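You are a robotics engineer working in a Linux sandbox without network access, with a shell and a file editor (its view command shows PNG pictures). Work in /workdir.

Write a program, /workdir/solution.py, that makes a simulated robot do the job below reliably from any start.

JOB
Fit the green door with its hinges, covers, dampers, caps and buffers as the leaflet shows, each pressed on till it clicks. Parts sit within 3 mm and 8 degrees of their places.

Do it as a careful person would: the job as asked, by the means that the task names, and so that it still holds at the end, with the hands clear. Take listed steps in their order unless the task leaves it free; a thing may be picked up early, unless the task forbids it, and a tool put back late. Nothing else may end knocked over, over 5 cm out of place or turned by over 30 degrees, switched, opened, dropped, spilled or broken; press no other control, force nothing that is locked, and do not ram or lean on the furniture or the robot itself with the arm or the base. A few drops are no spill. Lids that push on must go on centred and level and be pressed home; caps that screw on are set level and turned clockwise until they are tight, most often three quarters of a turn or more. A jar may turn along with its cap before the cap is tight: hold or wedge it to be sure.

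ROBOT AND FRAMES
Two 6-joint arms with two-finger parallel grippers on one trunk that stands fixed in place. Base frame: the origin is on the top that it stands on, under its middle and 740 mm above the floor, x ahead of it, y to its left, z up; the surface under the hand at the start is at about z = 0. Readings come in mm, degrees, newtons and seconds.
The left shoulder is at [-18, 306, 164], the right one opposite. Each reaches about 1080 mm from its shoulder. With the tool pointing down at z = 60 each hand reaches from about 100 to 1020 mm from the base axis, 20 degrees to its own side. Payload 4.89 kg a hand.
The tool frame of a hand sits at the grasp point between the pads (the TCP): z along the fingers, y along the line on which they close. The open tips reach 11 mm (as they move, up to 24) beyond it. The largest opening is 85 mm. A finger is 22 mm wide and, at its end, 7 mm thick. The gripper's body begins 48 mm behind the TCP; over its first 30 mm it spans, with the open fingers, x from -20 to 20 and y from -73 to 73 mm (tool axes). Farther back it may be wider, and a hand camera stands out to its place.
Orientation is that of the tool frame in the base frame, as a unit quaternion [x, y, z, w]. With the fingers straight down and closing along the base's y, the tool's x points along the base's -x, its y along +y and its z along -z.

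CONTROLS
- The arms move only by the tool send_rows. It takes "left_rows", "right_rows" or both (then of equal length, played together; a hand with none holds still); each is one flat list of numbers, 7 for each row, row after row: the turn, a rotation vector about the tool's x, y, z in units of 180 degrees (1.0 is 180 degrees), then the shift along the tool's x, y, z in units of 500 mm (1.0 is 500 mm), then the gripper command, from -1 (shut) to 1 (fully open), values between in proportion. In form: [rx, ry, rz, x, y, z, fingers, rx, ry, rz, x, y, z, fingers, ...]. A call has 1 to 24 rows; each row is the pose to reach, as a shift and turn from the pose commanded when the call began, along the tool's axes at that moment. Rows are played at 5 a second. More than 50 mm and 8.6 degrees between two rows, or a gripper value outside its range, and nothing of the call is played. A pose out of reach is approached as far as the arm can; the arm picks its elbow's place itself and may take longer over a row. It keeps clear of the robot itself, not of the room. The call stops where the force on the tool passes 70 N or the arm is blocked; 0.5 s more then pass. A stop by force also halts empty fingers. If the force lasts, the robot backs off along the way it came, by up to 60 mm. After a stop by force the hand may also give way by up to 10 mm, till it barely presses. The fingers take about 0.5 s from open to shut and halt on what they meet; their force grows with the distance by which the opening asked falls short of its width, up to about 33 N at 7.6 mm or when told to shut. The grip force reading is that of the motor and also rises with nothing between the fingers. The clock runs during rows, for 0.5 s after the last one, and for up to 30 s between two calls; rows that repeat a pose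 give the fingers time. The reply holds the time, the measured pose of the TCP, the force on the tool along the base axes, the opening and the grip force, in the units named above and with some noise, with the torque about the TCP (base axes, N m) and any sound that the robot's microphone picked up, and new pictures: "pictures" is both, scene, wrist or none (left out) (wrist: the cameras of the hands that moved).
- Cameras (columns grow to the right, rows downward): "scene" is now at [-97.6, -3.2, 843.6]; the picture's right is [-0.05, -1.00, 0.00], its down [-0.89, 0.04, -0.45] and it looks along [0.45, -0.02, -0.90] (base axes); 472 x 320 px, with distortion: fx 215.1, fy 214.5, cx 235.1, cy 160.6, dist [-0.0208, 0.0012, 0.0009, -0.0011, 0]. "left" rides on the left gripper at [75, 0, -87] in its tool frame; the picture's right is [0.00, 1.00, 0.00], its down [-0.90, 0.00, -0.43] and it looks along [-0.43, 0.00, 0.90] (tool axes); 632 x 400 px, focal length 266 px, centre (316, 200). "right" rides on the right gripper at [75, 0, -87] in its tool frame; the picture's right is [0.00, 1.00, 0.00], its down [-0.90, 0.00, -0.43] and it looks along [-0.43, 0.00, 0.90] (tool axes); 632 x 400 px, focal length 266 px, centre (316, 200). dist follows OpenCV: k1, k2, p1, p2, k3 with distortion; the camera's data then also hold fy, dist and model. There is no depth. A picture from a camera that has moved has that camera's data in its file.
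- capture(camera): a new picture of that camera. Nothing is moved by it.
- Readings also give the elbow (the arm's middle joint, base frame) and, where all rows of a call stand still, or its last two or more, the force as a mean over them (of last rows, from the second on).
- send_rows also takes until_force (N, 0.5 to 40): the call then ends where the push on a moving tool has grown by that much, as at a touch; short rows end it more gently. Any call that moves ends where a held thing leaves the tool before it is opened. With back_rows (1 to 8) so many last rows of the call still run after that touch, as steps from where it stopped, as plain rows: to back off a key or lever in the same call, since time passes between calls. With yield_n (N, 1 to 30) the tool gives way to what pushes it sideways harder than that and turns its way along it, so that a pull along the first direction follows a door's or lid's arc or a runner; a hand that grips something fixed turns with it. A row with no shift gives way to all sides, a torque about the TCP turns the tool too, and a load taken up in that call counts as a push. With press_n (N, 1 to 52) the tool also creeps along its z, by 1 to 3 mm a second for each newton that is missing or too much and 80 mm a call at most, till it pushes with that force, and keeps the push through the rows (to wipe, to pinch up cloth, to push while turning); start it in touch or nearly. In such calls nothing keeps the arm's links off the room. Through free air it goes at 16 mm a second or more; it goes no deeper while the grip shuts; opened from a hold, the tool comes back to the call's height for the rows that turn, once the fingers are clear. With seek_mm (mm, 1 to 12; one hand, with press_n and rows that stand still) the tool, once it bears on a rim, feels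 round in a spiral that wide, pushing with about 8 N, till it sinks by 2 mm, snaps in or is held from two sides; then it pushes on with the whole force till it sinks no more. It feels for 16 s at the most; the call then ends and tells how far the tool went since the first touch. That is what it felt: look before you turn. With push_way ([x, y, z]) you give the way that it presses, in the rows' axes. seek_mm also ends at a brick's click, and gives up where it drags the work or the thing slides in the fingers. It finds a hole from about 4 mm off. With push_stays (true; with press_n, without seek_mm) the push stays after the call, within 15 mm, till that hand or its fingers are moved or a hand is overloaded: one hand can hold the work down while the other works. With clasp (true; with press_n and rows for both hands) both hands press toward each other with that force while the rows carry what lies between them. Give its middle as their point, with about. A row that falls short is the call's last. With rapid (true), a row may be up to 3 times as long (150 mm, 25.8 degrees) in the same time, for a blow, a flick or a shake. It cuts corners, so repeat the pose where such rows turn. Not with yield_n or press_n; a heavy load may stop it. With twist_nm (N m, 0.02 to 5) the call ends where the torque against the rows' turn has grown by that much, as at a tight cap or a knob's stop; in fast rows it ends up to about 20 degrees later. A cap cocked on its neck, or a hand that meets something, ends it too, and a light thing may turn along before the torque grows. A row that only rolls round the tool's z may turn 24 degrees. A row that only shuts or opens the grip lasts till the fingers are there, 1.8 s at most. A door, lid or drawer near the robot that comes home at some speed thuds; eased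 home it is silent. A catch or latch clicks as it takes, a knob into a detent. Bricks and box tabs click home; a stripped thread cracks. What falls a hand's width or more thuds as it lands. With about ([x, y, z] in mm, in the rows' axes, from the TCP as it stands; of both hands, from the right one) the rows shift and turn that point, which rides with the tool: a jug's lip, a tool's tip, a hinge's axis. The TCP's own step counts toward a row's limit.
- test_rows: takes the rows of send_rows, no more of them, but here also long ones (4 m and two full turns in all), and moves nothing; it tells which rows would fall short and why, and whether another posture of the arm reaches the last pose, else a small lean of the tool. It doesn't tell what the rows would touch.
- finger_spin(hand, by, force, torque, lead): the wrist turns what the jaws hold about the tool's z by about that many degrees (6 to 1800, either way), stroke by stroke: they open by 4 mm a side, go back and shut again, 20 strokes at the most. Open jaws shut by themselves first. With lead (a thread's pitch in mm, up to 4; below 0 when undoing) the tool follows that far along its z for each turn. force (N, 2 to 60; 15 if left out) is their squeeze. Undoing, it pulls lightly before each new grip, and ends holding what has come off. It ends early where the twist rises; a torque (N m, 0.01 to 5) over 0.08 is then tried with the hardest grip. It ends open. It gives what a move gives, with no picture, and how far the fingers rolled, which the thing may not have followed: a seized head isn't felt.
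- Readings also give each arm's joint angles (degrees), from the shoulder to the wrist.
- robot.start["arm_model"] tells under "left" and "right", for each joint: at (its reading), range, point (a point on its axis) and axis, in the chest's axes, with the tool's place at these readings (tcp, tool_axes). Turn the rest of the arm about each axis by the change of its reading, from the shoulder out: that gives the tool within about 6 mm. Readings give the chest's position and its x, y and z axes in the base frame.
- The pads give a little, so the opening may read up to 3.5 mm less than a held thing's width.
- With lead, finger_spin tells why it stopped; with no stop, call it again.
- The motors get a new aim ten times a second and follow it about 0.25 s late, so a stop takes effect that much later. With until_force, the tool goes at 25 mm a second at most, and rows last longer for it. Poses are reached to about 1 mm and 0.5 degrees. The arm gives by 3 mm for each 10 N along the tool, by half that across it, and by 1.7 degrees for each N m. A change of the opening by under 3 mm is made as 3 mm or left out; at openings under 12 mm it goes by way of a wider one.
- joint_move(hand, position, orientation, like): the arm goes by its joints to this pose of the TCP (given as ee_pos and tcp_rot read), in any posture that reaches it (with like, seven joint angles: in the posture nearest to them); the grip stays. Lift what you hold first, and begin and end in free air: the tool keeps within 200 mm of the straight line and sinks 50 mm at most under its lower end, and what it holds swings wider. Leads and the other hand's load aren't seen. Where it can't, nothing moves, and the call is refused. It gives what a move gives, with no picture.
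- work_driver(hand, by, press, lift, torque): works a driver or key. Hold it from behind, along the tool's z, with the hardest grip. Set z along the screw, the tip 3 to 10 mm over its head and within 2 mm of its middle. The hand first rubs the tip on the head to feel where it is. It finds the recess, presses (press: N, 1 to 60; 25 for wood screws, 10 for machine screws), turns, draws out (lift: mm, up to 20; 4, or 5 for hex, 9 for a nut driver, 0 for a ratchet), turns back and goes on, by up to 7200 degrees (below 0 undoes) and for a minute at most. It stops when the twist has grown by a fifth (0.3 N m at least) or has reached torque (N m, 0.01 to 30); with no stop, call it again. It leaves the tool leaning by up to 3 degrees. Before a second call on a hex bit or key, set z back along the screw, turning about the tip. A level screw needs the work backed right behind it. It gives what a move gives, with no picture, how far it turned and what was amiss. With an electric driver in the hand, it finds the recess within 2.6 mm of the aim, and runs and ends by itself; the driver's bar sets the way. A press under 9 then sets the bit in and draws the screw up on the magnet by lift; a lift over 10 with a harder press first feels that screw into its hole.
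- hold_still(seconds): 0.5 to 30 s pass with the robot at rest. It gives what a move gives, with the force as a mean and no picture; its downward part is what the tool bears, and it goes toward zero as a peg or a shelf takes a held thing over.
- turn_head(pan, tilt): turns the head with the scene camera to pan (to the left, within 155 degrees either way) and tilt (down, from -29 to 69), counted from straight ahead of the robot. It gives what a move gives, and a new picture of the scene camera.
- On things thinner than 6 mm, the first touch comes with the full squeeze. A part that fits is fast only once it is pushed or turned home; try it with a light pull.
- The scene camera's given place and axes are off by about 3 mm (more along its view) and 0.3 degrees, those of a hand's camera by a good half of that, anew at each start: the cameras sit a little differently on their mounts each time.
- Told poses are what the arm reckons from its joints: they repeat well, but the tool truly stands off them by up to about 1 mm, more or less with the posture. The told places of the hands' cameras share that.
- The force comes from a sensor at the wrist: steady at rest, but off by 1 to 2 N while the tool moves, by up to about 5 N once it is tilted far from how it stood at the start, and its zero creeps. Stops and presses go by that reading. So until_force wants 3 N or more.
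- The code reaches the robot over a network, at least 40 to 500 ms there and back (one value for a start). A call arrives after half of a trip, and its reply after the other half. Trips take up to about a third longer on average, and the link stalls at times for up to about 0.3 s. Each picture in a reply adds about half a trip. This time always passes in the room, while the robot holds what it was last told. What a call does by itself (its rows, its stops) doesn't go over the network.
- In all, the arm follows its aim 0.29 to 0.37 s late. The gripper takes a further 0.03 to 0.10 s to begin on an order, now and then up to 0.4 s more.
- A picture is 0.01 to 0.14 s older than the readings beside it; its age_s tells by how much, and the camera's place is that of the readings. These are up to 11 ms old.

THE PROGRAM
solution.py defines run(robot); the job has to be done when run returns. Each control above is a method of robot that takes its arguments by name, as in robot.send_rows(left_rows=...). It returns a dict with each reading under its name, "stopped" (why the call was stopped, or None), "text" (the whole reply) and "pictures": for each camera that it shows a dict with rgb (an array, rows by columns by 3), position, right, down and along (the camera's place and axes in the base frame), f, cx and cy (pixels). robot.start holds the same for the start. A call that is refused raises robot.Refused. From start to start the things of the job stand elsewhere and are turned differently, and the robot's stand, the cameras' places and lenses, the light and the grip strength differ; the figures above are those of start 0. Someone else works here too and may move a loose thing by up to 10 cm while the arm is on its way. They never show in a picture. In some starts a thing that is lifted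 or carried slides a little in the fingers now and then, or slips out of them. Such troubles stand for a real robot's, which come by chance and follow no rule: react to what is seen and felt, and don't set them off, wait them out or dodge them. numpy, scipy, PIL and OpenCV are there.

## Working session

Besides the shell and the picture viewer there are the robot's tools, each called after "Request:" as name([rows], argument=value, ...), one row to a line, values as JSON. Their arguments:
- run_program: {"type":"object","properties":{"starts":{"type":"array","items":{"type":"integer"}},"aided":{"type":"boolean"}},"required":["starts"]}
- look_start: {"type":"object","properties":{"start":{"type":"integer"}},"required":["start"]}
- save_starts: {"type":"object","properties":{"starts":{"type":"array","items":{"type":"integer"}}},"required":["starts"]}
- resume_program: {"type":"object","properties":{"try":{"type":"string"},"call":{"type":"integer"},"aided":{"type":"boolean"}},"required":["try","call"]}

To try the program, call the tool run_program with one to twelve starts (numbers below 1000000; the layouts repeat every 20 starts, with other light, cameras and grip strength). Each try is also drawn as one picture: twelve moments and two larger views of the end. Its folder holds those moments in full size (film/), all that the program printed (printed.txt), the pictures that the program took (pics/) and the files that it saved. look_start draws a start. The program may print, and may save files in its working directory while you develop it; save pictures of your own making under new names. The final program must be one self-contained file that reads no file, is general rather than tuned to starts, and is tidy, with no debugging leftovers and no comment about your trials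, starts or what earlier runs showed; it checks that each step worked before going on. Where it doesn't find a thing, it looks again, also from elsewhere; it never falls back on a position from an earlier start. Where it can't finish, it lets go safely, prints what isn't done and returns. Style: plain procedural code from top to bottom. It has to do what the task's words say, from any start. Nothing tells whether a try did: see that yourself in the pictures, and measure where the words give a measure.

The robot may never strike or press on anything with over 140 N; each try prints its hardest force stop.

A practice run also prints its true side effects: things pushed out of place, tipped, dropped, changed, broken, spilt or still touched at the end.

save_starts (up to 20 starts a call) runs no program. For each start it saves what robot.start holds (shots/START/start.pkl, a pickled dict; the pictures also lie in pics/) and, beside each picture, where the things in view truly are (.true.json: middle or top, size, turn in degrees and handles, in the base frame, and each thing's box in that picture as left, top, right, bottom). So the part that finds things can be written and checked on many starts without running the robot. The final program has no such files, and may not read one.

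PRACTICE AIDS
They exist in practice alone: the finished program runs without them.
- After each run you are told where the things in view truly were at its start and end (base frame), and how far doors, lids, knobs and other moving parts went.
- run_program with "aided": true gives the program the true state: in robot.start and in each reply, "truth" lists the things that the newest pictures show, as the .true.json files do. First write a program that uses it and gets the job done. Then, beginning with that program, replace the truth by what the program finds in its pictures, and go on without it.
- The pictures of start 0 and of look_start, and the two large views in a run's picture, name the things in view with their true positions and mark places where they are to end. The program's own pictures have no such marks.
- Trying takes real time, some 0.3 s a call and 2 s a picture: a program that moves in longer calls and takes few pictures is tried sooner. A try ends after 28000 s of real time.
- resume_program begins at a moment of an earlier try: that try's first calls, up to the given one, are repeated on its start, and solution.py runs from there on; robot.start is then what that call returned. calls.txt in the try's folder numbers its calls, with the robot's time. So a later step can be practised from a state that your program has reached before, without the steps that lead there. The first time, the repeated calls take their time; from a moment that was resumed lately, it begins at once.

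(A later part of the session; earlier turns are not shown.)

```bash
cd /workdir && cat src/d_tparts.py src/e_look.py
```

```text
# ---------------------------------------------------------------- finding the parts

KINDS = ("hinge", "cover", "damper", "cap", "buffer")
TILTS = [turn(X, 0), turn(X, 20), turn(X, -20), turn(Y, 20), turn(Y, -20)]

# For each kind: the point that stands out in a picture, how far the true one may be from it,
# the headings to try, and the ways in which it may lie, the usual ones first.
SEARCH = {
    "hinge": ((45, 0, 20), (33, 9, 9), range(0, 360, 9),
              [turn(Y, a) @ turn(X, b) for a in (0, 16, 30) for b in (-36, -18, 0, 18, 36)],
              [turn(Y, a) @ turn(X, b) for a in (0, 18) for b in (-100, -65, 65, 100, 160, 180, 200)]),
    "cover": ((0, 0, 3), (6, 24, 6), range(0, 180, 10), TILTS, [turn(X, 180), turn(Y, 90), turn(Y, 45)]),
    "damper": ((0, 0, 3), (6, 6, 9), range(0, 360, 15),
               TILTS + [turn(X, 90), turn(X, -90), turn(Y, 90)], [turn(X, 180)]),
    "cap": ((0, 0, 3), (9, 9, 9), range(0, 360, 15), TILTS, [turn(X, 180), turn(X, 90), turn(Y, 90)]),
    "buffer": ((0, 0, 3), (6, 6, 6), range(0, 360, 20), [turn(Y, 93), turn(Y, 60)], [turn(X, 180), turn(X, 0)]),
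}


def neutral(image):
    red, yellow = tints(image)
    return above(0.13, np.abs(red - 0.02), 0.06) * above(0.3, np.abs(yellow), 0.1)


def colour_map(kind, image, scale):
    """How much each pixel looks like a part of that kind, in a picture of `scale` pixels to the mm."""
    def around(operation, channel, size):
        size = 2 * round(size * scale / 2) + 1
        return cv2.morphologyEx(channel, operation, np.ones((size, size), np.uint8))

    red, yellow = tints(image)
    if kind == "damper":
        return above(-red, 0.15, 0.1) * above(-yellow, 0.12, 0.1)
    if kind == "buffer":
        return above(red, 0.45, 0.14)
    if kind == "cover":
        ratio = (image[..., 0] + 5) / (around(cv2.MORPH_CLOSE, image[..., 0], 40) + 5)
        return neutral(image) * above(0.7, ratio, 0.25)
    if kind == "cap":
        size = 2 * round(28 * scale) + 1
        lines = (np.ones((1, size)), np.ones((size, 1)), np.eye(size * 3 // 4 | 1), np.eye(size * 3 // 4 | 1)[::-1])
        ground = np.max([cv2.morphologyEx(image[..., 2], cv2.MORPH_OPEN, k.astype(np.uint8)) for k in lines], 0)
        ratio = (image[..., 2] + 5) / (ground + 5)
        return neutral(image) * above(ratio, 1.25, 0.3)
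    filled = around(cv2.MORPH_CLOSE, image, 11)
    return neutral(filled) * neutral(image) * above(0.7, (image[..., 1] + 5) / (filled[..., 1] + 5), 0.3)


def find_seeds(kind, views, frame, half_x, half_y, count):
    """The points in an area where the views agree best on the colour of that kind."""
    maps = []
    for view in views:
        scale = view.focal[0] / max(camera_pose(view)[Z, 3], 120)
        blur = {"hinge": 6, "cover": 6, "buffer": 2.5}.get(kind, 4.5) * scale
        maps.append(cv2.GaussianBlur(colour_map(kind, view.image, scale).astype(np.float32), (0, 0), blur))
    grids = np.array([ground_grid(shift(0, 0, z) @ frame, half_x, half_y, 3) for z in range(6, 62, 9)])
    votes, seen_from = [], [None] * len(views)
    for grid in grids[np.argsort(np.abs(grids[:, 0, 0, Z] - 25))]:
        total, weights = 0, 0.1
        for k, (view, image) in enumerate(zip(views, maps)):
            if seen_from[k] is None:
                rays = unit(camera_pose(view)[:3, 3] - grid)
                seen_from[k] = from_above(view, grid, image)[1] * rays[..., Z] ** 4
            if seen_from[k].any():
                total, weights = total + seen_from[k] * sample(image, project(view, grid)[0]), weights + seen_from[k]
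        votes.append(total / weights * np.ones(grid.shape[:2]))
    points = grids[np.argsort(np.abs(grids[:, 0, 0, Z] - 25))].reshape(-1, 3)
    votes = np.ravel(votes)
    points, votes = points[votes > 0.04], votes[votes > 0.04]
    votes[point_gaps(points, np.concatenate([W.board @ SURROUNDINGS[1:], HEAD_POST[:2]])).min(1) < 12] = 0
    votes[norm(np.abs(points[:, :2]) - SHOULDER[:2], axis=1) < 95] = 0
    if kind == "cover":
        votes[point_gaps(points * (1, 1, 0) + 12 * UP, W.board @ MODELS["board"].boxes[1:3]).min(1) < 12] = 0
    seeds = []
    while len(seeds) < count and votes.max(initial=0) > 0:
        seeds.append(points[votes.argmax()])
        votes[norm(points[:, :2] - seeds[-1][:2], axis=1) < 26] = 0
    return seeds


def best_views(views, point, count):
    """The nearest views that see a point, from sides that differ."""
    def cost(view):
        ray = camera_pose(view)[:3, 3] - point
        return norm(ray) * (1.6 - 0.6 * unit(ray)[Z]) + sum(
            max(0, 20 - angle(ray, camera_pose(other)[:3, 3] - point)) * 6 for other in chosen)

    left, chosen = [view for view in views if in_sight(view, point[None], border=12)[0]], []
    while left and len(chosen) < count:
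        chosen.append(left.pop(int(np.argmin([cost(view) for view in left]))))
    return chosen


def cut_out(view, point, radius, scale):
    """The part of a view round a point, at `scale` pixels to the mm."""
    pixel, local = project(view, point)
    zoom, size = scale * local[Z] / view.focal[0], round(2 * radius * scale * 1.3)
    image = cv2.GaussianBlur(view.image, (0, 0), 0.4 / zoom) if zoom < 0.8 else view.image
    warp = np.c_[np.eye(2) * zoom, size / 2 - zoom * pixel]
    return SimpleNamespace(**{**vars(view), "focal": view.focal * zoom, "centre": warp @ (*view.centre, 1),
                              "image": cv2.warpAffine(image, warp, (size, size), borderMode=cv2.BORDER_REPLICATE)})


def edge_maps(image):
    """For eight ways across an edge, how clear such an edge is at or next to each pixel."""
    dx, dy = (cv2.Sobel(image, cv2.CV_32F, *order, scale=1 / 8) for order in ((1, 0), (0, 1)))
    level, maps = image.mean(2) + 20, []
    for a in np.arange(8) * np.pi / 8:
        across, along = (norm(c * dx + s * dy, axis=2) for c, s in ((np.cos(a), np.sin(a)), (-np.sin(a), np.cos(a))))
        clear = np.clip((across - 0.8 * along) / level / 0.14, 0, 1).astype(np.float32)
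        maps.append(cv2.GaussianBlur(cv2.dilate(clear, np.ones((3, 3))), (0, 0), 0.8))
    return np.array(maps)


def body_map(kind, patch):
    return cv2.dilate(colour_map(kind, patch.image, 0.8).astype(np.float32), np.ones((3, 3)))


def body_points(kind):
    """Points of a part that show its colour; of a hinge, its dark marks."""
    if kind == "hinge":
        return np.array([dot[:3] for dot in HINGE_DOTS] + [(29, 0, 22), (39, 0, 22)], float)
    return put(MODELS[kind].boxes[0], CUBE * 0.6)


def colour_share(kind, pose, views, boxes=NO_BOXES):
    shares = []
    for view in views:
        patch = cut_out(view, put(pose, MODELS[kind].middle), MODELS[kind].radius + 35, 0.8)
        points = put(pose, body_points(kind))
        points = points[in_sight(view, points, boxes)]
        if len(points):
            shares += list(sample(body_map(kind, patch), project(patch, points)[0]))
    return float(np.mean(shares)) if shares else 0.0


def rough_poses(kind, seed, views, attitudes, count):
    """The poses round a seed point that match the edges and the colours best."""
    model, (anchor, spread, headings, *_) = MODELS[kind], SEARCH[kind]
    moves = np.array(list(itertools.product(*(np.arange(-s, s + 1.0, 3) for s in spread))))
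    poses = [shift(*seed) @ turn(Z, a) @ attitude @ shift(*-np.array(anchor)) for attitude in attitudes for a in headings]
    scores = np.zeros((len(poses), len(moves)))
    for view in views:
        patch = cut_out(view, seed, 1.4 * model.radius + 35, 0.8)
        maps = np.concatenate([edge_maps(patch.image), body_map(kind, patch)[None]])
        size, origin = maps.shape[1], project(patch, seed)[0]
        for k, pose in enumerate(poses):
            edges = edges_seen(model, pose, view, quick=True)
            if len(edges[0]) < 5:
                continue
            pixels, _, across, _ = edge_lines(model, pose, patch, edges)
            body = project(patch, put(pose, body_points(kind)))[0]
            layers = np.r_[np.round(np.arctan2(across[:, 1], across[:, 0]) * 8 / np.pi) % 8, np.full(len(body), 8)]
            weights = np.where(edges[2], 1, 0.5) + 1.5 * (model.style[edges[0]] == SPOT)
            weights = np.r_[weights / weights.sum(), np.full(len(body), 0.4 / len(body))]
            index = (layers * size ** 2 + np.concatenate([pixels, body]).round() @ (1, size)).astype(int)
            steps = ((project(patch, seed + moves @ pose[:3, :3].T)[0] - origin).round() @ (1, size)).astype(int)
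            scores[k] += maps.take(steps[:, None] + index, mode="clip") @ weights
    found = []
    for k in np.argsort(-scores.max(1)):
        pose = poses[k] @ shift(*moves[scores[k].argmax()])
        if all(differs(kind, pose, other) > 9 for other in found):
            found.append(pose)
        if len(found) == count:
            break
    return found


def twins(kind):
    """The turns that leave a part looking and fitting the same."""
    return [turn(Z, a) for a in range(0, 360, {"cover": 180, "cap": 180, "buffer": 15}.get(kind, 360))]


def differs(kind, A, B):
    """The farthest that a corner of a part's shape lies apart at two poses."""
    points = MODELS[kind].points
    return min(norm(put(A @ twin, points) - put(B, points), axis=1).max() for twin in twins(kind))


def ground_boxes():
    return np.concatenate([W.board @ SURROUNDINGS[:1], W.board @ BOARD_BOXES, W.door @ MODELS["door"].boxes])


def blinds(part=None):
    """What may hide a part or bear it, apart from the robot, the table and the board."""
    return np.concatenate([ground_boxes()[2:], part_boxes(p for p in W.parts if p is not part)])


def merit(kind, pose, score, views, part=None):
    """How far a fit is to be believed: by its edges, its colour, and by how it rests on the ground."""
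    holes = [W.board @ bore for bore in JIG_BORES] + [W.door @ hole for hole in CUPS + BUFFER_HOLES]
    gap = point_gaps(put(pose, MODELS[kind].at), np.concatenate([ground_boxes()[:2], blinds(part)])).min()
    if any(norm((inv(hole) @ pose)[:3, 3]) < 12 for hole in holes):
        gap = max(gap, 0)
    return (score * (0.35 + 0.65 * min(1, 1.3 * colour_share(kind, pose, views)))
            * np.interp(gap, (-12, -3, 4, 25), (0.5, 1, 1, 0.5)))


def locate(kind, seed, views, part=None):
    """The best pose for a part of that kind near a point, and its merit."""
    views, best = best_views(views, seed, 4), (None, 0.0)
    for attitudes, favour in zip(SEARCH[kind][3:], (1, 0.92)):
        for pose in rough_poses(kind, seed, views[:3], attitudes, 5) if views else ():
            pose, score = fit(MODELS[kind], pose, views, (4, 4, 3, 3, 2, 2, 1.5, 1.5), blinds(part))
            value = merit(kind, pose, score, views, part) * favour
            if value > best[1]:
                best = pose, value
    return best
# ---------------------------------------------------------------- looking round

def view_pose(hand, target, distance, yaw, pitch=0.0, roll=0.0):
    """The tool pose that shows the target from that far, clear of the fingers; from above if it doesn't lean."""
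    spot = put(W.camera[hand], distance * unit(np.array([0, -0.2, 1])))
    return shift(*target) @ turn(Z, yaw) @ turn(Y, pitch + 14) @ turn(X, roll) @ DOWN @ shift(*-spot)


LEANS = ((-14, 0), (-35, 0), (10, 0), (28, 0), (-14, 25), (-14, -25))


def look_at(hand, target, distance, earlier=(), spread=30, twist=0, leans=LEANS):
    """Take a picture of a place, if it can be `spread` degrees aside and `twist` round from the earlier views."""
    start, extra, boxes = posture(hand), hand_balls(opening(hand), W.load[hand]), scene_boxes()
    other = standing_balls(OTHER[hand]) if W.holder == OTHER[hand] else base_balls(OTHER[hand])
    sides = [camera_pose(view)[:3, 3] - target for view in earlier]
    choices = []
    for yaw, lean, farther in itertools.product(range(0, 360, 20), leans, (1, 1.3)):
        pose = view_pose(hand, target, distance * farther, yaw, *lean)
        q = solve_arm(hand, pose)
        if q is not None:
            eye = put(pose, W.camera[hand][:3, 3])
            likeness = sum(max(0, spread - angle(side, eye - target)) for side in sides)
            likeness += sum(max(0, twist - angle(view.tool[:3, X], pose[:3, X])) for view in earlier) / 2
            cost = np.abs((q - start) * (1.5, 1, 1, 1, 1, 0.6)).max() + 8 * likeness + 300 * (farther - 1)
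            choices.append((cost + 1.5 * norm(np.subtract(lean, leans[0])), q, eye))
    for _, q, eye in sorted(choices, key=lambda choice: choice[0]):
        hidden = behind_boxes(np.array([target + 14 * UP]), eye, boxes[norm(boxes[:, :3, :3], axis=(1, 2)) > 60])[0]
        if not hidden and arm_gap(hand, q, extra, boxes, other) > 14:
            travel(hand, q)
            return take_view(hand)
    raise Setback(f"the {hand} hand can't get a view of {np.round(target)}")


def near_hand(point):
    return "left" if point[Y] > 0 else "right"


def survey(spots):
    """Look down at these places, given in the board's axes, each with the hand on its side."""
    views = []
    for x, y in spots:
        target = put(W.board, (x, y, JIG_TOP))
        try:
            views.append(look_at("left" if x < 0 else "right", target, 320, leans=((5, 0), (-14, 0), (20, 0))))
        except Setback as trouble:
            print(trouble)
    return views


SURVEY = [(side * x, y) for side in (-1, 1)
          for x, y in ((20, 0), (210, 100), (400, 100), (400, -110), (210, -110), (300, 0))]


def door_bearing():
    """The points of the door's underside, in its own x and y, that rest on the board."""
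    under = ground_grid(np.eye(4), 180, 95, 5).reshape(-1, 3)
    heights, on_board = np.zeros(len(under)), put(inv(W.board) @ W.door, under)
    for low, high in ((c.min(0), c.max(0)) for c in corners(MODELS["board"].boxes)):
        inside = ((on_board > low) & (on_board < high))[:, :2].all(1)
        heights[inside] = np.maximum(heights[inside], high[Z])
    plane = under + UP
    lowest = linprog((0, 0, 1), -plane, -heights, bounds=(None, None)).x
    return under[plane @ lowest - heights < 0.25, :2]


def set_door(pose):
    W.door = pose
    for part in W.parts:
        if part.seat is not None:
            part.pose = pose @ part.seat


BOARD_SHADOW = 0.6                      # the shadow at its foot makes the board seem that much lower
FLAT = (0, 0, 0, 1e7, 1e7, 0)           # springs that keep a thing's tilt
LEVEL = (0, 0, 1e5, 1e7, 1e7, 0)        # and its height too


def find_door(views):
    """Find the door anew in views from high up; tells whether it was found."""
    rough = rough_door(views)
    if rough is None:
        return False
    whole = assembly()
    fits = [fit(whole, rough @ turn(Z, a), views, (12, 9) + COARSE) for a in (0, 180)]
    pose, score = max(fits, key=lambda found: found[1])
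    set_door(pose)
    return score > 0.3


def calibrate(views):
    """Learn from near views of the door how the hands' cameras truly sit."""
    for hand in HANDS[::-1]:
        cup = min((put(W.door, cup[:3, 3]) for cup in CUPS), key=lambda p: norm(p - W.shoulder[hand]))
        near = []
        for distance in 140, 140, 140, 200:
            near.append(look_at(hand, cup, distance, near, 40, 60))
        views = views + near
    door, score = fit(MODELS["door"], W.door, views, COARSE + COARSE, calibrate=True)
    board, _ = fit(MODELS["board"], W.board, views, COARSE, door @ MODELS["door"].boxes, (W.board, FLAT))
    W.board = shift(0, 0, -board[Z, 3]) @ board
    W.rise = shift(0, 0, -board[Z, 3] - BOARD_SHADOW)
    set_door(W.rise @ door)
    return score


def track_door(views):
    """Take the door's place from near views of it; it keeps its height and tilt unless it has plainly rocked."""
    whole, loose = assembly(), part_boxes(p for p in W.parts if p.seat is None)
    pose, score = fit(whole, W.door, views, (12, 9) + COARSE, loose, (W.door, (0, 0, 3, 30, 30, 0)))
    if score < 0.4:
        raise DoorMoved("the door is not where it was")
    if angle(pose[:3, Z], W.door[:3, Z]) < 0.6:
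        pose, score = fit(whole, pose, views, FINE, loose, (W.door, LEVEL))
    set_door(pose)
    return score


def refit(part, views):
    """The pose of a part that fits the views best, starting from where it is thought to be, and its merit."""
    pose, score = fit(MODELS[part.kind], part.pose, views, (8, 6) + COARSE, blinds(part))
    return pose, merit(part.kind, pose, score, views, part)


def inspect(part, hand=None):
    """Look closely at a loose part from two sides and take its pose from that; tells the views."""
    target, views = middle_of(part), []
    for hand in (hand,) if hand else (near_hand(target - W.door[:3, 3]), near_hand(W.door[:3, 3] - target)):
        with contextlib.suppress(Setback):
            while len(views) < 2:
                views.append(look_at(hand, target, 110 + MODELS[part.kind].radius, views, 35))
    if not views:
        raise Setback(f"the {part.kind} can't be looked at")
    found = [refit(part, views)]
    anchor = put(found[0][0] if found[0][1] > 0.3 else part.pose, SEARCH[part.kind][0])
    if found[0][1] < 0.55 or part.kind != "hinge":
        found.append(locate(part.kind, anchor, views, part))
    pose, value = max(found, key=lambda f: f[1])
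    others = part_boxes(p for p in W.parts if p is not part)
    if value < 0.38 or box_gap(pose @ MODELS[part.kind].boxes, others) < -5:
        part.pose = None
        raise PartMissing(f"a {part.kind} is not where it was", target)
    if part.kind == "buffer":
        pose = min((pose @ turn(Z, a) for a in range(180)), key=lambda T: abs(T[Z, Y]))
    part.pose = pose
    return views


def check_hand(hand, view):
    """See how the part sits between the fingers now."""
    part, tool = W.load[hand], view.tool
    if abs(opening(hand) - W.width[hand] + 1) > 3.5:
        raise PartLost(f"the {part.kind} has slipped from the fingers", tool[:3, 3])
    model, alone = MODELS[part.kind], SimpleNamespace(**{**vars(view), "boxes": view.bare})
    closing = np.abs(part.in_hand[Y, :3]).round()
    guess, flat = tool @ part.in_hand, np.r_[0, 0, 0, 3000 * (1 - closing)]
    pose, score = fit(model, guess, [alone], COARSE, hold=(guess, flat + (8, 8, 8, 8, 8, 8)))
    if score < 0.4 or differs(part.kind, pose, guess) > 2:
        starts = [pose] + [tool @ shift(x, 0, z) @ turn(Y, a) @ part.in_hand
                           for x, z, a in itertools.product((-4, 0, 4), (0, 5), (-10, 0, 10))]
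        pose, score = max((fit(model, start, [alone], COARSE, hold=(start, flat + 0.3)) for start in starts),
                          key=lambda found: found[1])
    part.in_hand = inv(tool) @ pose
    return score


def new_part(kind, pose):
    return SimpleNamespace(kind=kind, pose=pose, in_hand=None, seat=None)


def middle_of(part):
    return put(part.pose, MODELS[part.kind].middle)


def spot_parts(kind, views, frame, half_x, half_y, count):
    """The likeliest poses of parts of that kind in an area, apart from those that are known."""
    boxes, found, sure = MODELS[kind].boxes, [], []
    for seed in find_seeds(kind, views, frame, half_x, half_y, 4 + 3 * count):
        taken = np.concatenate([part_boxes(W.parts)] + [pose @ boxes for pose in sure])
        if len(sure) < count and point_gaps(seed, taken).min(initial=99) > 6:
            pose, value = locate(kind, seed, views)
            if value > 0.28 and box_gap(pose @ boxes, taken) > -5:
                found.append((pose, value))
                if value > 0.5:
                    sure.append(pose)
    poses = []
    for pose, _ in sorted(found, key=lambda f: -f[1]):
        if all(box_gap(pose @ boxes, other @ boxes) > -3 for other in poses):
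            poses.append(pose)
    return poses[:count]


def find_parts(views):
    """Give a place to each part that has none, as far as these views show one."""
    for kind in "damper", "hinge", "cover", "cap", "buffer":
        lost = [p for p in W.parts if p.kind == kind and p.pose is None and p.in_hand is None]
        if lost:
            for part, pose in zip(lost, spot_parts(kind, views, W.board @ shift(0, -40, 0), 540, 290, len(lost))):
                part.pose = pose
```

```bash
cd /workdir && cat src/f_plan.py src/g_act.py src/z_run.py
```

```text
# ---------------------------------------------------------------- planning

# The ways to take each kind: the axis along which the fingers close, the slab between the two faces,
# the area of a firm hold, the best place for its middle, and a cost.
GRIPS = {
    "hinge": [(Y, box(19, 83, -8, 8, 8.5, 21.5), 250, (31, 0, 15), 0)],
    "cover": [(Y, box(-11, 11, -34.5, 34.5, -4, 3.5), 110, (0, 0, 1), 0),
              (X, box(-11.5, 11.5, -34, 34, -2, 3.5), 90, (0, 0, 1), 2)],
    "damper": [(Y, box(-13, 13, -11.5, 11.5, -10, 10), 290, (0, 0, 3), 0),
               (X, box(-25, 14, -3, 3, 1.5, 7.5), 36, (-5.5, 0, 4.5), 12),
               (Z, box(-13, 13, -11, 11, -10.5, 10.5), 330, (0, 0, 0), 14)],
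    "cap": [(Y, box(-14.5, 14.5, -11.2, 11.2, -6, 5.5), 180, (0, 0, 1), 0),
            (X, box(-15, 15, -11, 11, 0, 5.5), 110, (0, 0, 3), 8),
            (Z, box(-14.5, 14.5, -11, 11, -6, 6), 330, (0, 0, 0), 14)],
    "buffer": [(Y, box(-0.5, 0.5, -7, 7, 0, 9), 7.5, (0, 0, 4.5), 0),
               (Y, box(-0.5, 0.5, -3.8, 3.8, -9, 0), 5.5, (0, 0, -5.5), 0)],
}
# Where a fingertip presses each kind home, and how far above its seat the hand stops to look.
PRESS_SPOTS = {"hinge": (-9, 0, 2), "cover": (-1, 0, 4), "damper": (0, 0, 10.5), "cap": (0, 0, 6), "buffer": (0, 0, 9)}
HOVER = {"hinge": 28, "cover": 26, "damper": 26, "cap": 26, "buffer": 24}
DOOR_WEIGHT, HOLD_FORCE, PRESS_FORCE = 7.0, 32.0, 34.0
BACK_OFF, HANDOVER_COST = 45.0, 35.0


@functools.cache
def grasps(kind):
    """All grasps of a kind: tool poses in the part's frame, with widths, costs, families and fingertip corners."""
    found = []
    for number, (axis, slab, enough, aim, extra) in enumerate(GRIPS[kind]):
        half = np.diag(slab)[:3]
        across, width = np.eye(3)[axis], 2 * half[axis]
        counts = [1 if k == axis else max(1, round(3 * half[k])) for k in range(3)]
        face = put(slab, list(itertools.product(*((2 * np.arange(n) + 1) / n - 1 for n in counts)))) - aim
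        cell = 8 * half.prod() / width / len(face)
        tips = [(x, y * (width / 2 + 3), tip_reach(width)) for x in (-10.7, 10.7) for y in (-1, 1)]
        for degrees, offset in itertools.product(range(0, 360, 15), np.arange(-48, 55, 1.0 if kind == "buffer" else 3.0)):
            way = turn(axis, degrees)[:3, (axis + 1) % 3]
            side = np.cross(across, way)
            beside = face[np.abs(face @ side - offset) < 10.4]
            ahead = beside @ way
            for short in np.r_[-4:6:1.0, 6:17:2.0] if len(beside) else ():
                depth = ahead.max() - short
                held = (ahead < depth - 0.5) & (ahead > depth - 30)
                share = held.sum() * cell / enough
                for flip in (1, -1) if share > 0.45 else ():
                    T = shift(*(aim + offset * side + (depth - tip_reach(width)) * way))
                    T[:3, :3] = np.c_[flip * side, flip * across, way]
                    cost = (extra + 25 * max(0, 1 - share) + 0.25 * norm(beside[held].mean(0)) + 0.1 * abs(offset)
                            + 2 * max(0, 3.5 - depth + ahead[held].mean()) + 0.05 * abs(short))
                    found.append((T, width, cost, hash((number, degrees, flip, round(offset / 6))), put(T, tips)))
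    return SimpleNamespace(**dict(zip(("pose", "width", "cost", "family", "tips"), map(np.array, zip(*found)))))


@functools.cache
def own_cost(kind, k):
    """How near the fingers come, in a grasp, to those pieces of the part that they are not to touch."""
    g = grasps(kind)
    return 10 * shortfall(box_gap(g.pose[k] @ gripper_boxes(g.width[k] + 4), MODELS[kind].boxes, 3), 0.9, 1.9)


def shortfall(gap, least, wanted):
    """A cost from 0, at the wanted gap, to 1 at the least one, and endless below that."""
    return np.inf if gap < least else (max(0.0, wanted - gap) / (wanted - least)) ** 2


def boxes_near(boxes, point, distance):
    return boxes[point_gaps(point, boxes) < distance]


def swept_fingers(width, gape):
    """Boxes round the fingers as they come along the tool's z and shut from the gape to the width."""
    wide = gripper_boxes(gape)[:10]
    return np.concatenate([wide, gripper_boxes((width + gape) / 2)[:10:5], shift(0, 0, -15) @ wide, shift(0, 0, -35) @ wide])


def room_cost(tool, width, gapes, boxes):
    """How tight it is for the gripper to come to a pose and to open or shut there; and the gape to use."""
    shut = tool @ gripper_boxes(width)
    tight = 12 * shortfall(min(box_gap(shut[:10], boxes, 3), box_gap(shut[10:], boxes, 9) - 6), 0.6, 2.0)
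    best = np.inf, None
    for wider, cost in gapes if tight < np.inf else ():
        gape = min(width + wider, FULL_OPEN)
        gap = box_gap(tool @ swept_fingers(width, gape), boxes, 3)
        best = min(best, (cost + 12 * shortfall(gap, 0.4, 2.0), gape), key=lambda b: b[0])
        if best[0] < cost + 2:
            break
    return tight + best[0], best[1]


def reach_cost(hand, poses, boxes, other=None):
    """How awkward these tool poses are for an arm; endless if it can't take one of them."""
    postures = [solve_arm(hand, T) for T in poses]
    if any(q is None for q in postures) or np.ptp(postures, axis=0).max() > 45:
        return np.inf
    q = np.array(postures)
    gap = arm_gap(hand, q, hand_balls(0)[:6], boxes, other or base_balls(OTHER[hand]), hand_too=False).min()
    limit = np.minimum(q - JOINT_LOW, JOINT_HIGH - q).min()
    return 8 * shortfall(gap, 6, 30) + 4 * shortfall(limit, 1, 15)


def way_out(load, tool, boxes):
    """A free way for the hand with a part, as a shift: up, or more or less back along the tool."""
    load = np.concatenate([load, tool @ gripper_boxes(0)[10:]])
    higher = boxes[corners(boxes)[:, :, Z].max(1) > corners(load)[:, :, Z].min() + 14]
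    start = min(box_gap(load, higher), 1) - 1.5
    for way in (UP, unit(UP - tool[:3, Z]), -tool[:3, Z], unit(2 * UP - 3 * tool[:3, Z] * (1, 1, 0))):
        if all(box_gap(shift(*way * far) @ load, higher, 3) > start for far in (6, 14, 24, 36, BACK_OFF)):
            return way * BACK_OFF
    return None


PICK_GAPES = ((20, 0), (12, 3), (7, 8), (4, 16))
RELEASE_GAPES = ((12, 0), (7, 2), (4, 6))


def make_site(kind, pose, boxes, gapes, seat=None, extra=0.0):
    """A pose at which a part is to be taken or left, with a first guess at the cost of each grasp there."""
    g = grasps(kind)
    tilt = np.degrees(np.arccos(np.clip(-g.pose[:, :3, Z] @ pose[Z, :3], -1, 1)))
    guess = np.where(tilt < 62, extra + tilt / 8 + (tilt / 22) ** 2, np.inf)
    gaps = point_gaps(put(pose, g.tips[tilt < 62]), boxes_near(boxes, pose[:3, 3], 90)).min((1, 2), initial=9)
    guess[tilt < 62] += np.where(gaps < 0.6, np.inf, 12 * (np.maximum(0, 2 - gaps) / 1.4) ** 2)
    return SimpleNamespace(kind=kind, pose=pose, seat=seat, gapes=gapes, guess=guess, boxes=boxes,
                           near=boxes_near(boxes, pose[:3, 3], 230), arms={}, room={})


def site_cost(site, hand, k, limit):
    """The cost of a grasp at a site for a hand, or anything above the limit once that is passed."""
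    g = grasps(site.kind)
    tool = site.pose @ g.pose[k]
    key = hand, *np.round(tool[:3, :3].ravel() * 8), *np.round(tool[:3, 3] / 20)
    if key not in site.arms:
        way = [tool, shift(0, 0, BACK_OFF) @ tool, tool @ shift(0, 0, -BACK_OFF)]
        site.arms[key] = reach_cost(hand, way, site.boxes) + 3 * (near_hand(tool[:3, 3] - W.door[:3, 3]) != hand)
        if site.seat is not None and site.arms[key] < np.inf:
            site.arms[key] += plan_hold(hand, way, put(site.seat, PRESS_SPOTS[site.kind]))[0]
    cost = site.guess[k] + site.arms[key]
    if cost >= limit or own_cost(site.kind, k) == np.inf:
        return np.inf
    if k not in site.room:
        tight, gape = room_cost(tool, g.width[k], site.gapes, site.near)
        way = way_out(site.pose @ MODELS[site.kind].boxes, tool, site.near) if tight < np.inf else None
        site.room[k] = SimpleNamespace(cost=np.inf if way is None else tight, gape=gape, way=way, grasp=g.pose[k],
                                       width=g.width[k], pose=site.pose, seat=site.seat)
    return cost + site.room[k].cost + own_cost(site.kind, k) / 2


def stop_at(site, hand, k):
    return SimpleNamespace(hand=hand, **vars(site.room[k]))


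def in_order(table):
    """The finite entries of a table, least first, as (value, row, column)."""
    rows, columns = np.nonzero(np.isfinite(table))
    order = np.argsort(table[rows, columns])
    return zip(table[rows, columns][order], rows[order], columns[order])


def plan_direct(pick, places, hands):
    best, tries = SimpleNamespace(cost=np.inf), 0
    own = grasps(pick.kind).cost
    for guess, j, k in in_order(np.array([own + pick.guess + place.guess for place in places])):
        tries += best.cost < np.inf
        if guess >= best.cost or tries > 600:
            break
        for hand in hands:
            cost = own[k] + site_cost(pick, hand, k, best.cost - own[k] - places[j].guess[k])
            if cost < best.cost:
                cost += site_cost(places[j], hand, k, best.cost - cost)
            if cost < best.cost:
                best = SimpleNamespace(cost=cost, pick=stop_at(pick, hand, k), place=stop_at(places[j], hand, k), meeting=None)
    return best


def good_stops(sites, hand, count):
    """The best grasps at these sites for a hand, no two of one family."""
    g, found = grasps(sites[0].kind), {}
    for _, j, k in in_order(np.array([g.cost + site.guess for site in sites])):
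        if len(found) >= count:
            break
        old = found.get(g.family[k], (np.inf,))[0]
        cost = g.cost[k] + site_cost(sites[j], hand, k, old - g.cost[k])
        if cost < old:
            found[g.family[k]] = cost, stop_at(sites[j], hand, k)
    return list(found.values())


def plan_meeting(giver, taker, boxes):
    """Where in the air a part is best passed from one grasp to the other: (cost, its pose)."""
    best = np.inf, None
    turns = Rotation.random(500, random_state=1).as_matrix()
    tilts = sum(np.degrees(np.arccos(-turns[:, Z] @ stop.grasp[:3, Z])) ** 2 for stop in (giver, taker)) / 1000
    for R, tilt in sorted(zip(turns, tilts), key=lambda t: t[1])[:200]:
        for place in (0, -60, 130), (0, 20, 150), (0, -40, 210):
            pose = shift(*put(W.board, place))
            pose[:3, :3], cost, balls = R, tilt + place[Z] / 60, None
            for stop in giver, taker:
                way = [pose @ stop.grasp @ shift(0, 0, -back) for back in (0, BACK_OFF)]
                cost += reach_cost(stop.hand, way, boxes, balls) if cost < best[0] else np.inf
                if cost < best[0] and balls is None:
                    balls = arm_balls(stop.hand, solve_arm(stop.hand, way[0]), hand_balls(0)[:0])
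                if cost < best[0] and box_gap(way[0] @ gripper_boxes(50), boxes) < 20:
                    cost = np.inf
            if cost < best[0]:
                best = cost, pose
    return best


def plan_handover(pick, places, limit):
    """Take the part with one hand and pass it to the other, which gets a better hold of it."""
    pairs, best = [], SimpleNamespace(cost=limit)
    for hand in HANDS:
        givers = good_stops([pick], hand, 60)
        for (a, giver), (b, taker) in itertools.product(givers, good_stops(places, OTHER[hand], 24) if givers else ()):
            pairs.append((HANDOVER_COST + a + b, giver, taker))
    meetings = 0
    for cost, giver, taker in sorted(pairs, key=lambda pair: pair[0]):
        if cost >= best.cost or meetings > (8 if best.cost < limit else 40):
            break
        for one, two, wider in (giver, taker, 10), (taker, giver, 14):
            moving = np.concatenate([swept_fingers(one.width, min(one.width + wider, FULL_OPEN)), gripper_boxes(one.width)])
            if cost < best.cost:
                cost += 8 * shortfall(box_gap(one.grasp @ moving, two.grasp @ gripper_boxes(two.width), 4), 1.4, 3.5)
        if cost < best.cost:
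            meetings += 1
            more, pose = plan_meeting(giver, taker, pick.boxes)
            if cost + more < best.cost:
                best = SimpleNamespace(cost=cost + more, pick=giver, place=taker, meeting=pose)
    return best


def plan_carry(part, goals, hands=HANDS, boxes=None):
    """The best way to bring a part to one of the goals, each (pose, seat or None, cost); or None."""
    boxes = scene_boxes(part) if boxes is None else boxes
    pick = make_site(part.kind, part.pose, boxes, PICK_GAPES)
    places = [make_site(part.kind, pose, boxes, RELEASE_GAPES, seat, cost) for pose, seat, cost in goals]
    best = plan_direct(pick, places, hands)
    if best.cost > HANDOVER_COST + 15:
        best = min(best, plan_handover(pick, places, best.cost), key=lambda plan: plan.cost)
    return best if best.cost < np.inf else None


def seat_goals(kind, seats):
    return [(W.door @ seat @ twin, seat @ twin, 0) for seat in seats for twin in twins(kind)[::3 if kind == "buffer" else 1]]


def steadiness(spot, holds, force):
    """How far inside its bearing the load on the door stays, when it is held at points and pressed at a spot."""
    if W.bearing is None or differs("door", W.bearing[0], W.door) > 2:
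        points = door_bearing()
        W.bearing = W.door, ConvexHull(np.concatenate([points + c for c in circle(1, 4)])).equations
    loads = [(force * holds + push * spot[:2]) / (DOOR_WEIGHT + force + push) for push in (0, PRESS_FORCE)]
    return -(np.array(loads) @ W.bearing[1][:, :2].T + W.bearing[1][:, 2]).max((0, 2))


def fingertip_pose(point, yaw, lean=0.0, toward=0.0):
    """The tool with its shut fingertips on a point; its top leans that much toward a heading."""
    tilt = turn(Z, toward) @ turn(Y, lean) @ turn(Z, -toward)
    return shift(*point) @ tilt @ turn(Z, yaw) @ DOWN @ shift(0, 0, -tip_reach(0))


def plan_hold(worker, work_poses, spot):
    """Where the other hand is to hold the door while a spot of it is pressed: (cost, tool pose or None)."""
    if steadiness(spot, np.zeros((1, 2)), 0)[0] > 14:
        return 0, None
    hand, boxes, extra = OTHER[worker], scene_boxes(), hand_balls(0)
    middles, radii = arm_balls(worker, np.array([solve_arm(worker, T) for T in work_poses]), hand_balls(60))
    work = middles.reshape(-1, 3), np.tile(radii, len(work_poses))
    holds = ground_grid(np.eye(4), 150, 75, 25).reshape(-1, 3)
    margins, points = steadiness(spot, holds[:, :2], HOLD_FORCE), put(W.door, holds)
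    room = norm(points[:, None] - middles[0, -20:], axis=2).min(1)
    costs = (np.maximum(0, 28 - margins) / 3 + np.maximum(0, 230 - room) / 25
             + norm(points - W.shoulder[hand], axis=1) / 300)
    clear = point_gaps(points, np.concatenate([part_boxes(W.parts), W.door @ np.array(CUPS) @ box(-18, 18, -18, 18, 0, 1)]))
    costs[(margins < 3) | (room < 70) | (clear.min(1) < 30)] = np.inf
    best = np.inf, None
    for k in np.argsort(costs)[:14]:
        away = np.degrees(np.arctan2(*(points[k] - middles[0, -20])[1::-1]))
        for lean, yaw in itertools.product((0, 15, 30), range(0, 360, 45)):
            cost = costs[k] + lean / 8
            pose = fingertip_pose(points[k], away + yaw, lean, away)
            q = solve_arm(hand, pose) if cost + 0.5 < best[0] and (lean == 0 or yaw % 180 == 90) else None
            if q is not None:
                cost += 6 * shortfall(ball_gap(*arm_balls(hand, q, extra), *work), 16, 50) + abs(q[5]) / 400
            if q is not None and cost < best[0]:
                cost += reach_cost(hand, [pose, shift(0, 0, 30) @ pose], boxes, base_balls(worker))
                if cost < best[0] and box_gap(shift(0, 0, 15) @ pose @ gripper_boxes(0), boxes) > 8:
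                    best = cost, pose
    return best


def plan_press(part, hands):
    """How a hand is to press on a part with its shut fingertips: (hand, tool pose at the touch), or None."""
    boxes, best = scene_boxes(part), (np.inf, None)
    near = boxes_near(scene_boxes(), part.pose[:3, 3], 230)
    spot = put(part.pose, PRESS_SPOTS[part.kind])
    for hand, lean, yaw in itertools.product(hands, (0, 12, -12, 24, -24), range(0, 360, 15)):
        pose = shift(*spot) @ W.door @ shift(*-W.door[:3, 3] @ W.door[:3, :3]) @ fingertip_pose((0, 0, 0), yaw, lean, yaw + 90)
        q = solve_arm(hand, pose)
        if q is not None:
            cost = abs(lean) / 2 + np.abs(q - posture(hand)).max() / 40 + 3 * (near_hand(spot - W.door[:3, 3]) != hand)
            if cost < best[0]:
                cost += 8 * shortfall(box_gap(shift(0, 0, 4 + abs(lean) / 8) @ pose @ gripper_boxes(0), near), 0.3, 3)
            if cost < best[0]:
                way = [pose, shift(0, 0, 25) @ pose]
                cost += reach_cost(hand, way, boxes, standing_balls(OTHER[hand]) if W.holder else None)
            if cost < best[0] and W.holder is None:
                cost += plan_hold(hand, way, put(inv(W.door), spot))[0]
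            if cost < best[0]:
                best = cost, (hand, pose)
    return best[1]
# ---------------------------------------------------------------- handling

def force(hand):
    return np.array(W.reading[hand + "_contact_force"], float)


def go(hand, pose, width=None):
    q = solve_arm(hand, pose)
    if q is None:
        raise Setback(f"the {hand} arm can't reach {np.round(pose[:3, 3])}")
    travel(hand, q, width)


def push(hand, way, far, limit):
    """Creep along a way till the force has grown by the limit; tells whether it has."""
    start = tool_pose(hand)
    return bool(play(hand, line(start, shift(*way * far) @ start, max(1, far / 23.5)), until_force=limit))


def back_off(hand, way, far):
    """Draw back from something that the hand may be pressing on."""
    goal = shift(*way * far) @ tool_pose(hand)
    slide(hand, goal, 8)
    if apart(tool_pose(hand), goal)[0] > 3:
        slide(hand, goal, 8)


def ease(hand, zero):
    """Give way till the hand bears on nothing, without letting go."""
    for _ in range(3):
        extra = force(hand) - zero
        if norm(extra) < 3:
            return
        T = tool_pose(hand)
        slide(hand, shift(*0.15 * (extra + T[:3, Z] * (T[:3, Z] @ extra))) @ T, 2, rest=1)


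def come_down(hand, goal, way, slow, limit):
    """Go to a pose along a way, over the last stretch by feel; tells how far short of it the hand has stopped."""
    above_it = shift(*-way * slow) @ goal
    if slide(hand, above_it, 5, rest=1, until_force=8):
        return (goal[:3, 3] - tool_pose(hand)[:3, 3]) @ way
    settle(hand, above_it)
    slide(hand, goal, 1.5, until_force=limit)
    return (goal[:3, 3] - tool_pose(hand)[:3, 3]) @ way


def close_on(part, pose, stop):
    """From the stand-off, bring the open fingers round a part and shut them."""
    hand, goal = stop.hand, pose @ stop.grasp
    short = come_down(hand, goal, goal[:3, Z], 8, 5)
    if short > 2:
        back_off(hand, -goal[:3, Z], BACK_OFF - short)
        raise Setback(f"the fingers met something on the way to the {part.kind}")
    off = (inv(tool_pose(hand)) @ goal)[:3, 3]
    set_fingers(hand, 0, 3)
    if abs(opening(hand) - stop.width + 1) > 3:
        set_fingers(hand, stop.gape)
        back_off(hand, -goal[:3, Z], BACK_OFF)
        raise Setback(f"the fingers did not shut rightly on the {part.kind}")
    W.width[hand] = opening(hand) + 1
    return shift(off[X], 0, off[Z]) @ inv(stop.grasp)


def pick_up(part, stop, views):
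    hand, model = stop.hand, MODELS[part.kind]
    go(hand, part.pose @ stop.grasp @ shift(0, 0, -BACK_OFF), stop.gape)
    view = take_view(hand)
    pose, score = fit(model, part.pose, [view], FINE, blinds(part), (part.pose, 20))
    if score < 0.3 or differs(part.kind, pose, part.pose) > 3.5:
        raise Setback(f"the {part.kind} is no longer as it was seen")
    keep = (0, 0, 0, 0, 0, 1e4 * (part.kind == "buffer"))
    part.pose, _ = fit(model, part.pose, views + [view], FINE, blinds(part), (part.pose, keep))
    part.in_hand = close_on(part, part.pose, stop)
    part.pose, W.load[hand] = None, part
    start = tool_pose(hand)
    if slide(hand, shift(*stop.way * 0.3) @ start, 4, until_force=20) or slide(hand, shift(*stop.way) @ start, 12):
        raise Setback(f"the {part.kind} did not come up freely")


def hand_over(part, giver, taker, meeting):
    """Pass the part to the other hand in the air."""
    go(giver.hand, meeting @ inv(part.in_hand))
    check_hand(giver.hand, take_view(giver.hand))
    pose = tool_pose(giver.hand) @ part.in_hand
    W.holder = giver.hand
    try:
        go(taker.hand, pose @ taker.grasp @ shift(0, 0, -BACK_OFF), min(taker.width + 14, FULL_OPEN))
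    finally:
        W.holder = None
    view = take_view(taker.hand)
    view.boxes = view.bare
    closing = np.abs(part.in_hand[Y, :3]).round()
    pose, _ = fit(MODELS[part.kind], pose, [view], COARSE, hold=(pose, np.r_[6, 6, 6, 100 + 3000 * (1 - closing)]))
    part.in_hand = close_on(part, pose, SimpleNamespace(**{**vars(taker), "gape": W.grip[taker.hand]}))
    W.load[giver.hand], W.load[taker.hand] = None, part
    set_fingers(giver.hand, giver.width + 10)
    back_off(giver.hand, -tool_pose(giver.hand)[:3, Z], BACK_OFF)


def hold_door(worker, work_poses, spot):
    """Have the other hand hold the door down, if a press on that spot would tip it."""
    cost, pose = plan_hold(worker, work_poses, spot)
    if cost == np.inf:
        raise Setback("the door can't be held down for that")
    if pose is None:
        return
    hand, normal = OTHER[worker], W.door[:3, Z]
    go(hand, shift(*normal * 25) @ pose, 0)
    track_door([take_view(hand)])
    if not -6 < come_down(hand, shift(*-normal * 4) @ pose, -normal, 10, 4) - 4 < 7:
        back_off(hand, normal, 25)
        raise DoorMoved("the hand did not meet the door where it was")
    way = [float(v) for v in -normal @ pose[:3, :3]]
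    play(hand, [tool_pose(hand)] * 6, press_n=HOLD_FORCE, push_way=way, push_stays=True)
    W.holder = hand


def leave_door():
    if W.holder is not None:
        hand, W.holder = W.holder, None
        back_off(hand, UP, 40)
def begin(robot):
    W.robot, W.reading, W.snaps, W.random = robot, {}, 0, np.random.default_rng(0)
    note(robot.start)
    W.grip = {hand: min(opening(hand), FULL_OPEN) for hand in HANDS}
    W.load, W.width, W.holder = dict.fromkeys(HANDS), dict.fromkeys(HANDS), None
    W.board, W.door, W.bearing, W.parts = None, None, None, []
    W.shoulder = {"left": SHOULDER, "right": put(MIRROR, SHOULDER)}
    W.mount, W.rise = {camera: np.eye(4) for camera in (*HANDS, "scene")}, np.eye(4)
    views = [make_view(camera, picture) for camera, picture in robot.start["pictures"].items()]
    W.camera = {view.camera: inv(view.tool) @ view.told for view in views if view.camera in HANDS}
    return views


def take_stock(views):
    """Find the board, the door and the parts."""
    W.board, W.door = rough_board(views), rough_door(views)
    views = survey(SURVEY)
    level = shift(*W.board[:2, 3], 0) @ turn(Z, heading(W.board))
    W.board, _ = fit(MODELS["board"], level, views, (9, 7) + COARSE, W.door @ MODELS["door"].boxes, (level, LEVEL))
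    find_door(views)
    calibrate(views)
    W.parts = [new_part(kind, None) for kind in KINDS for _ in SEATS[kind]]
    find_parts(views)
```

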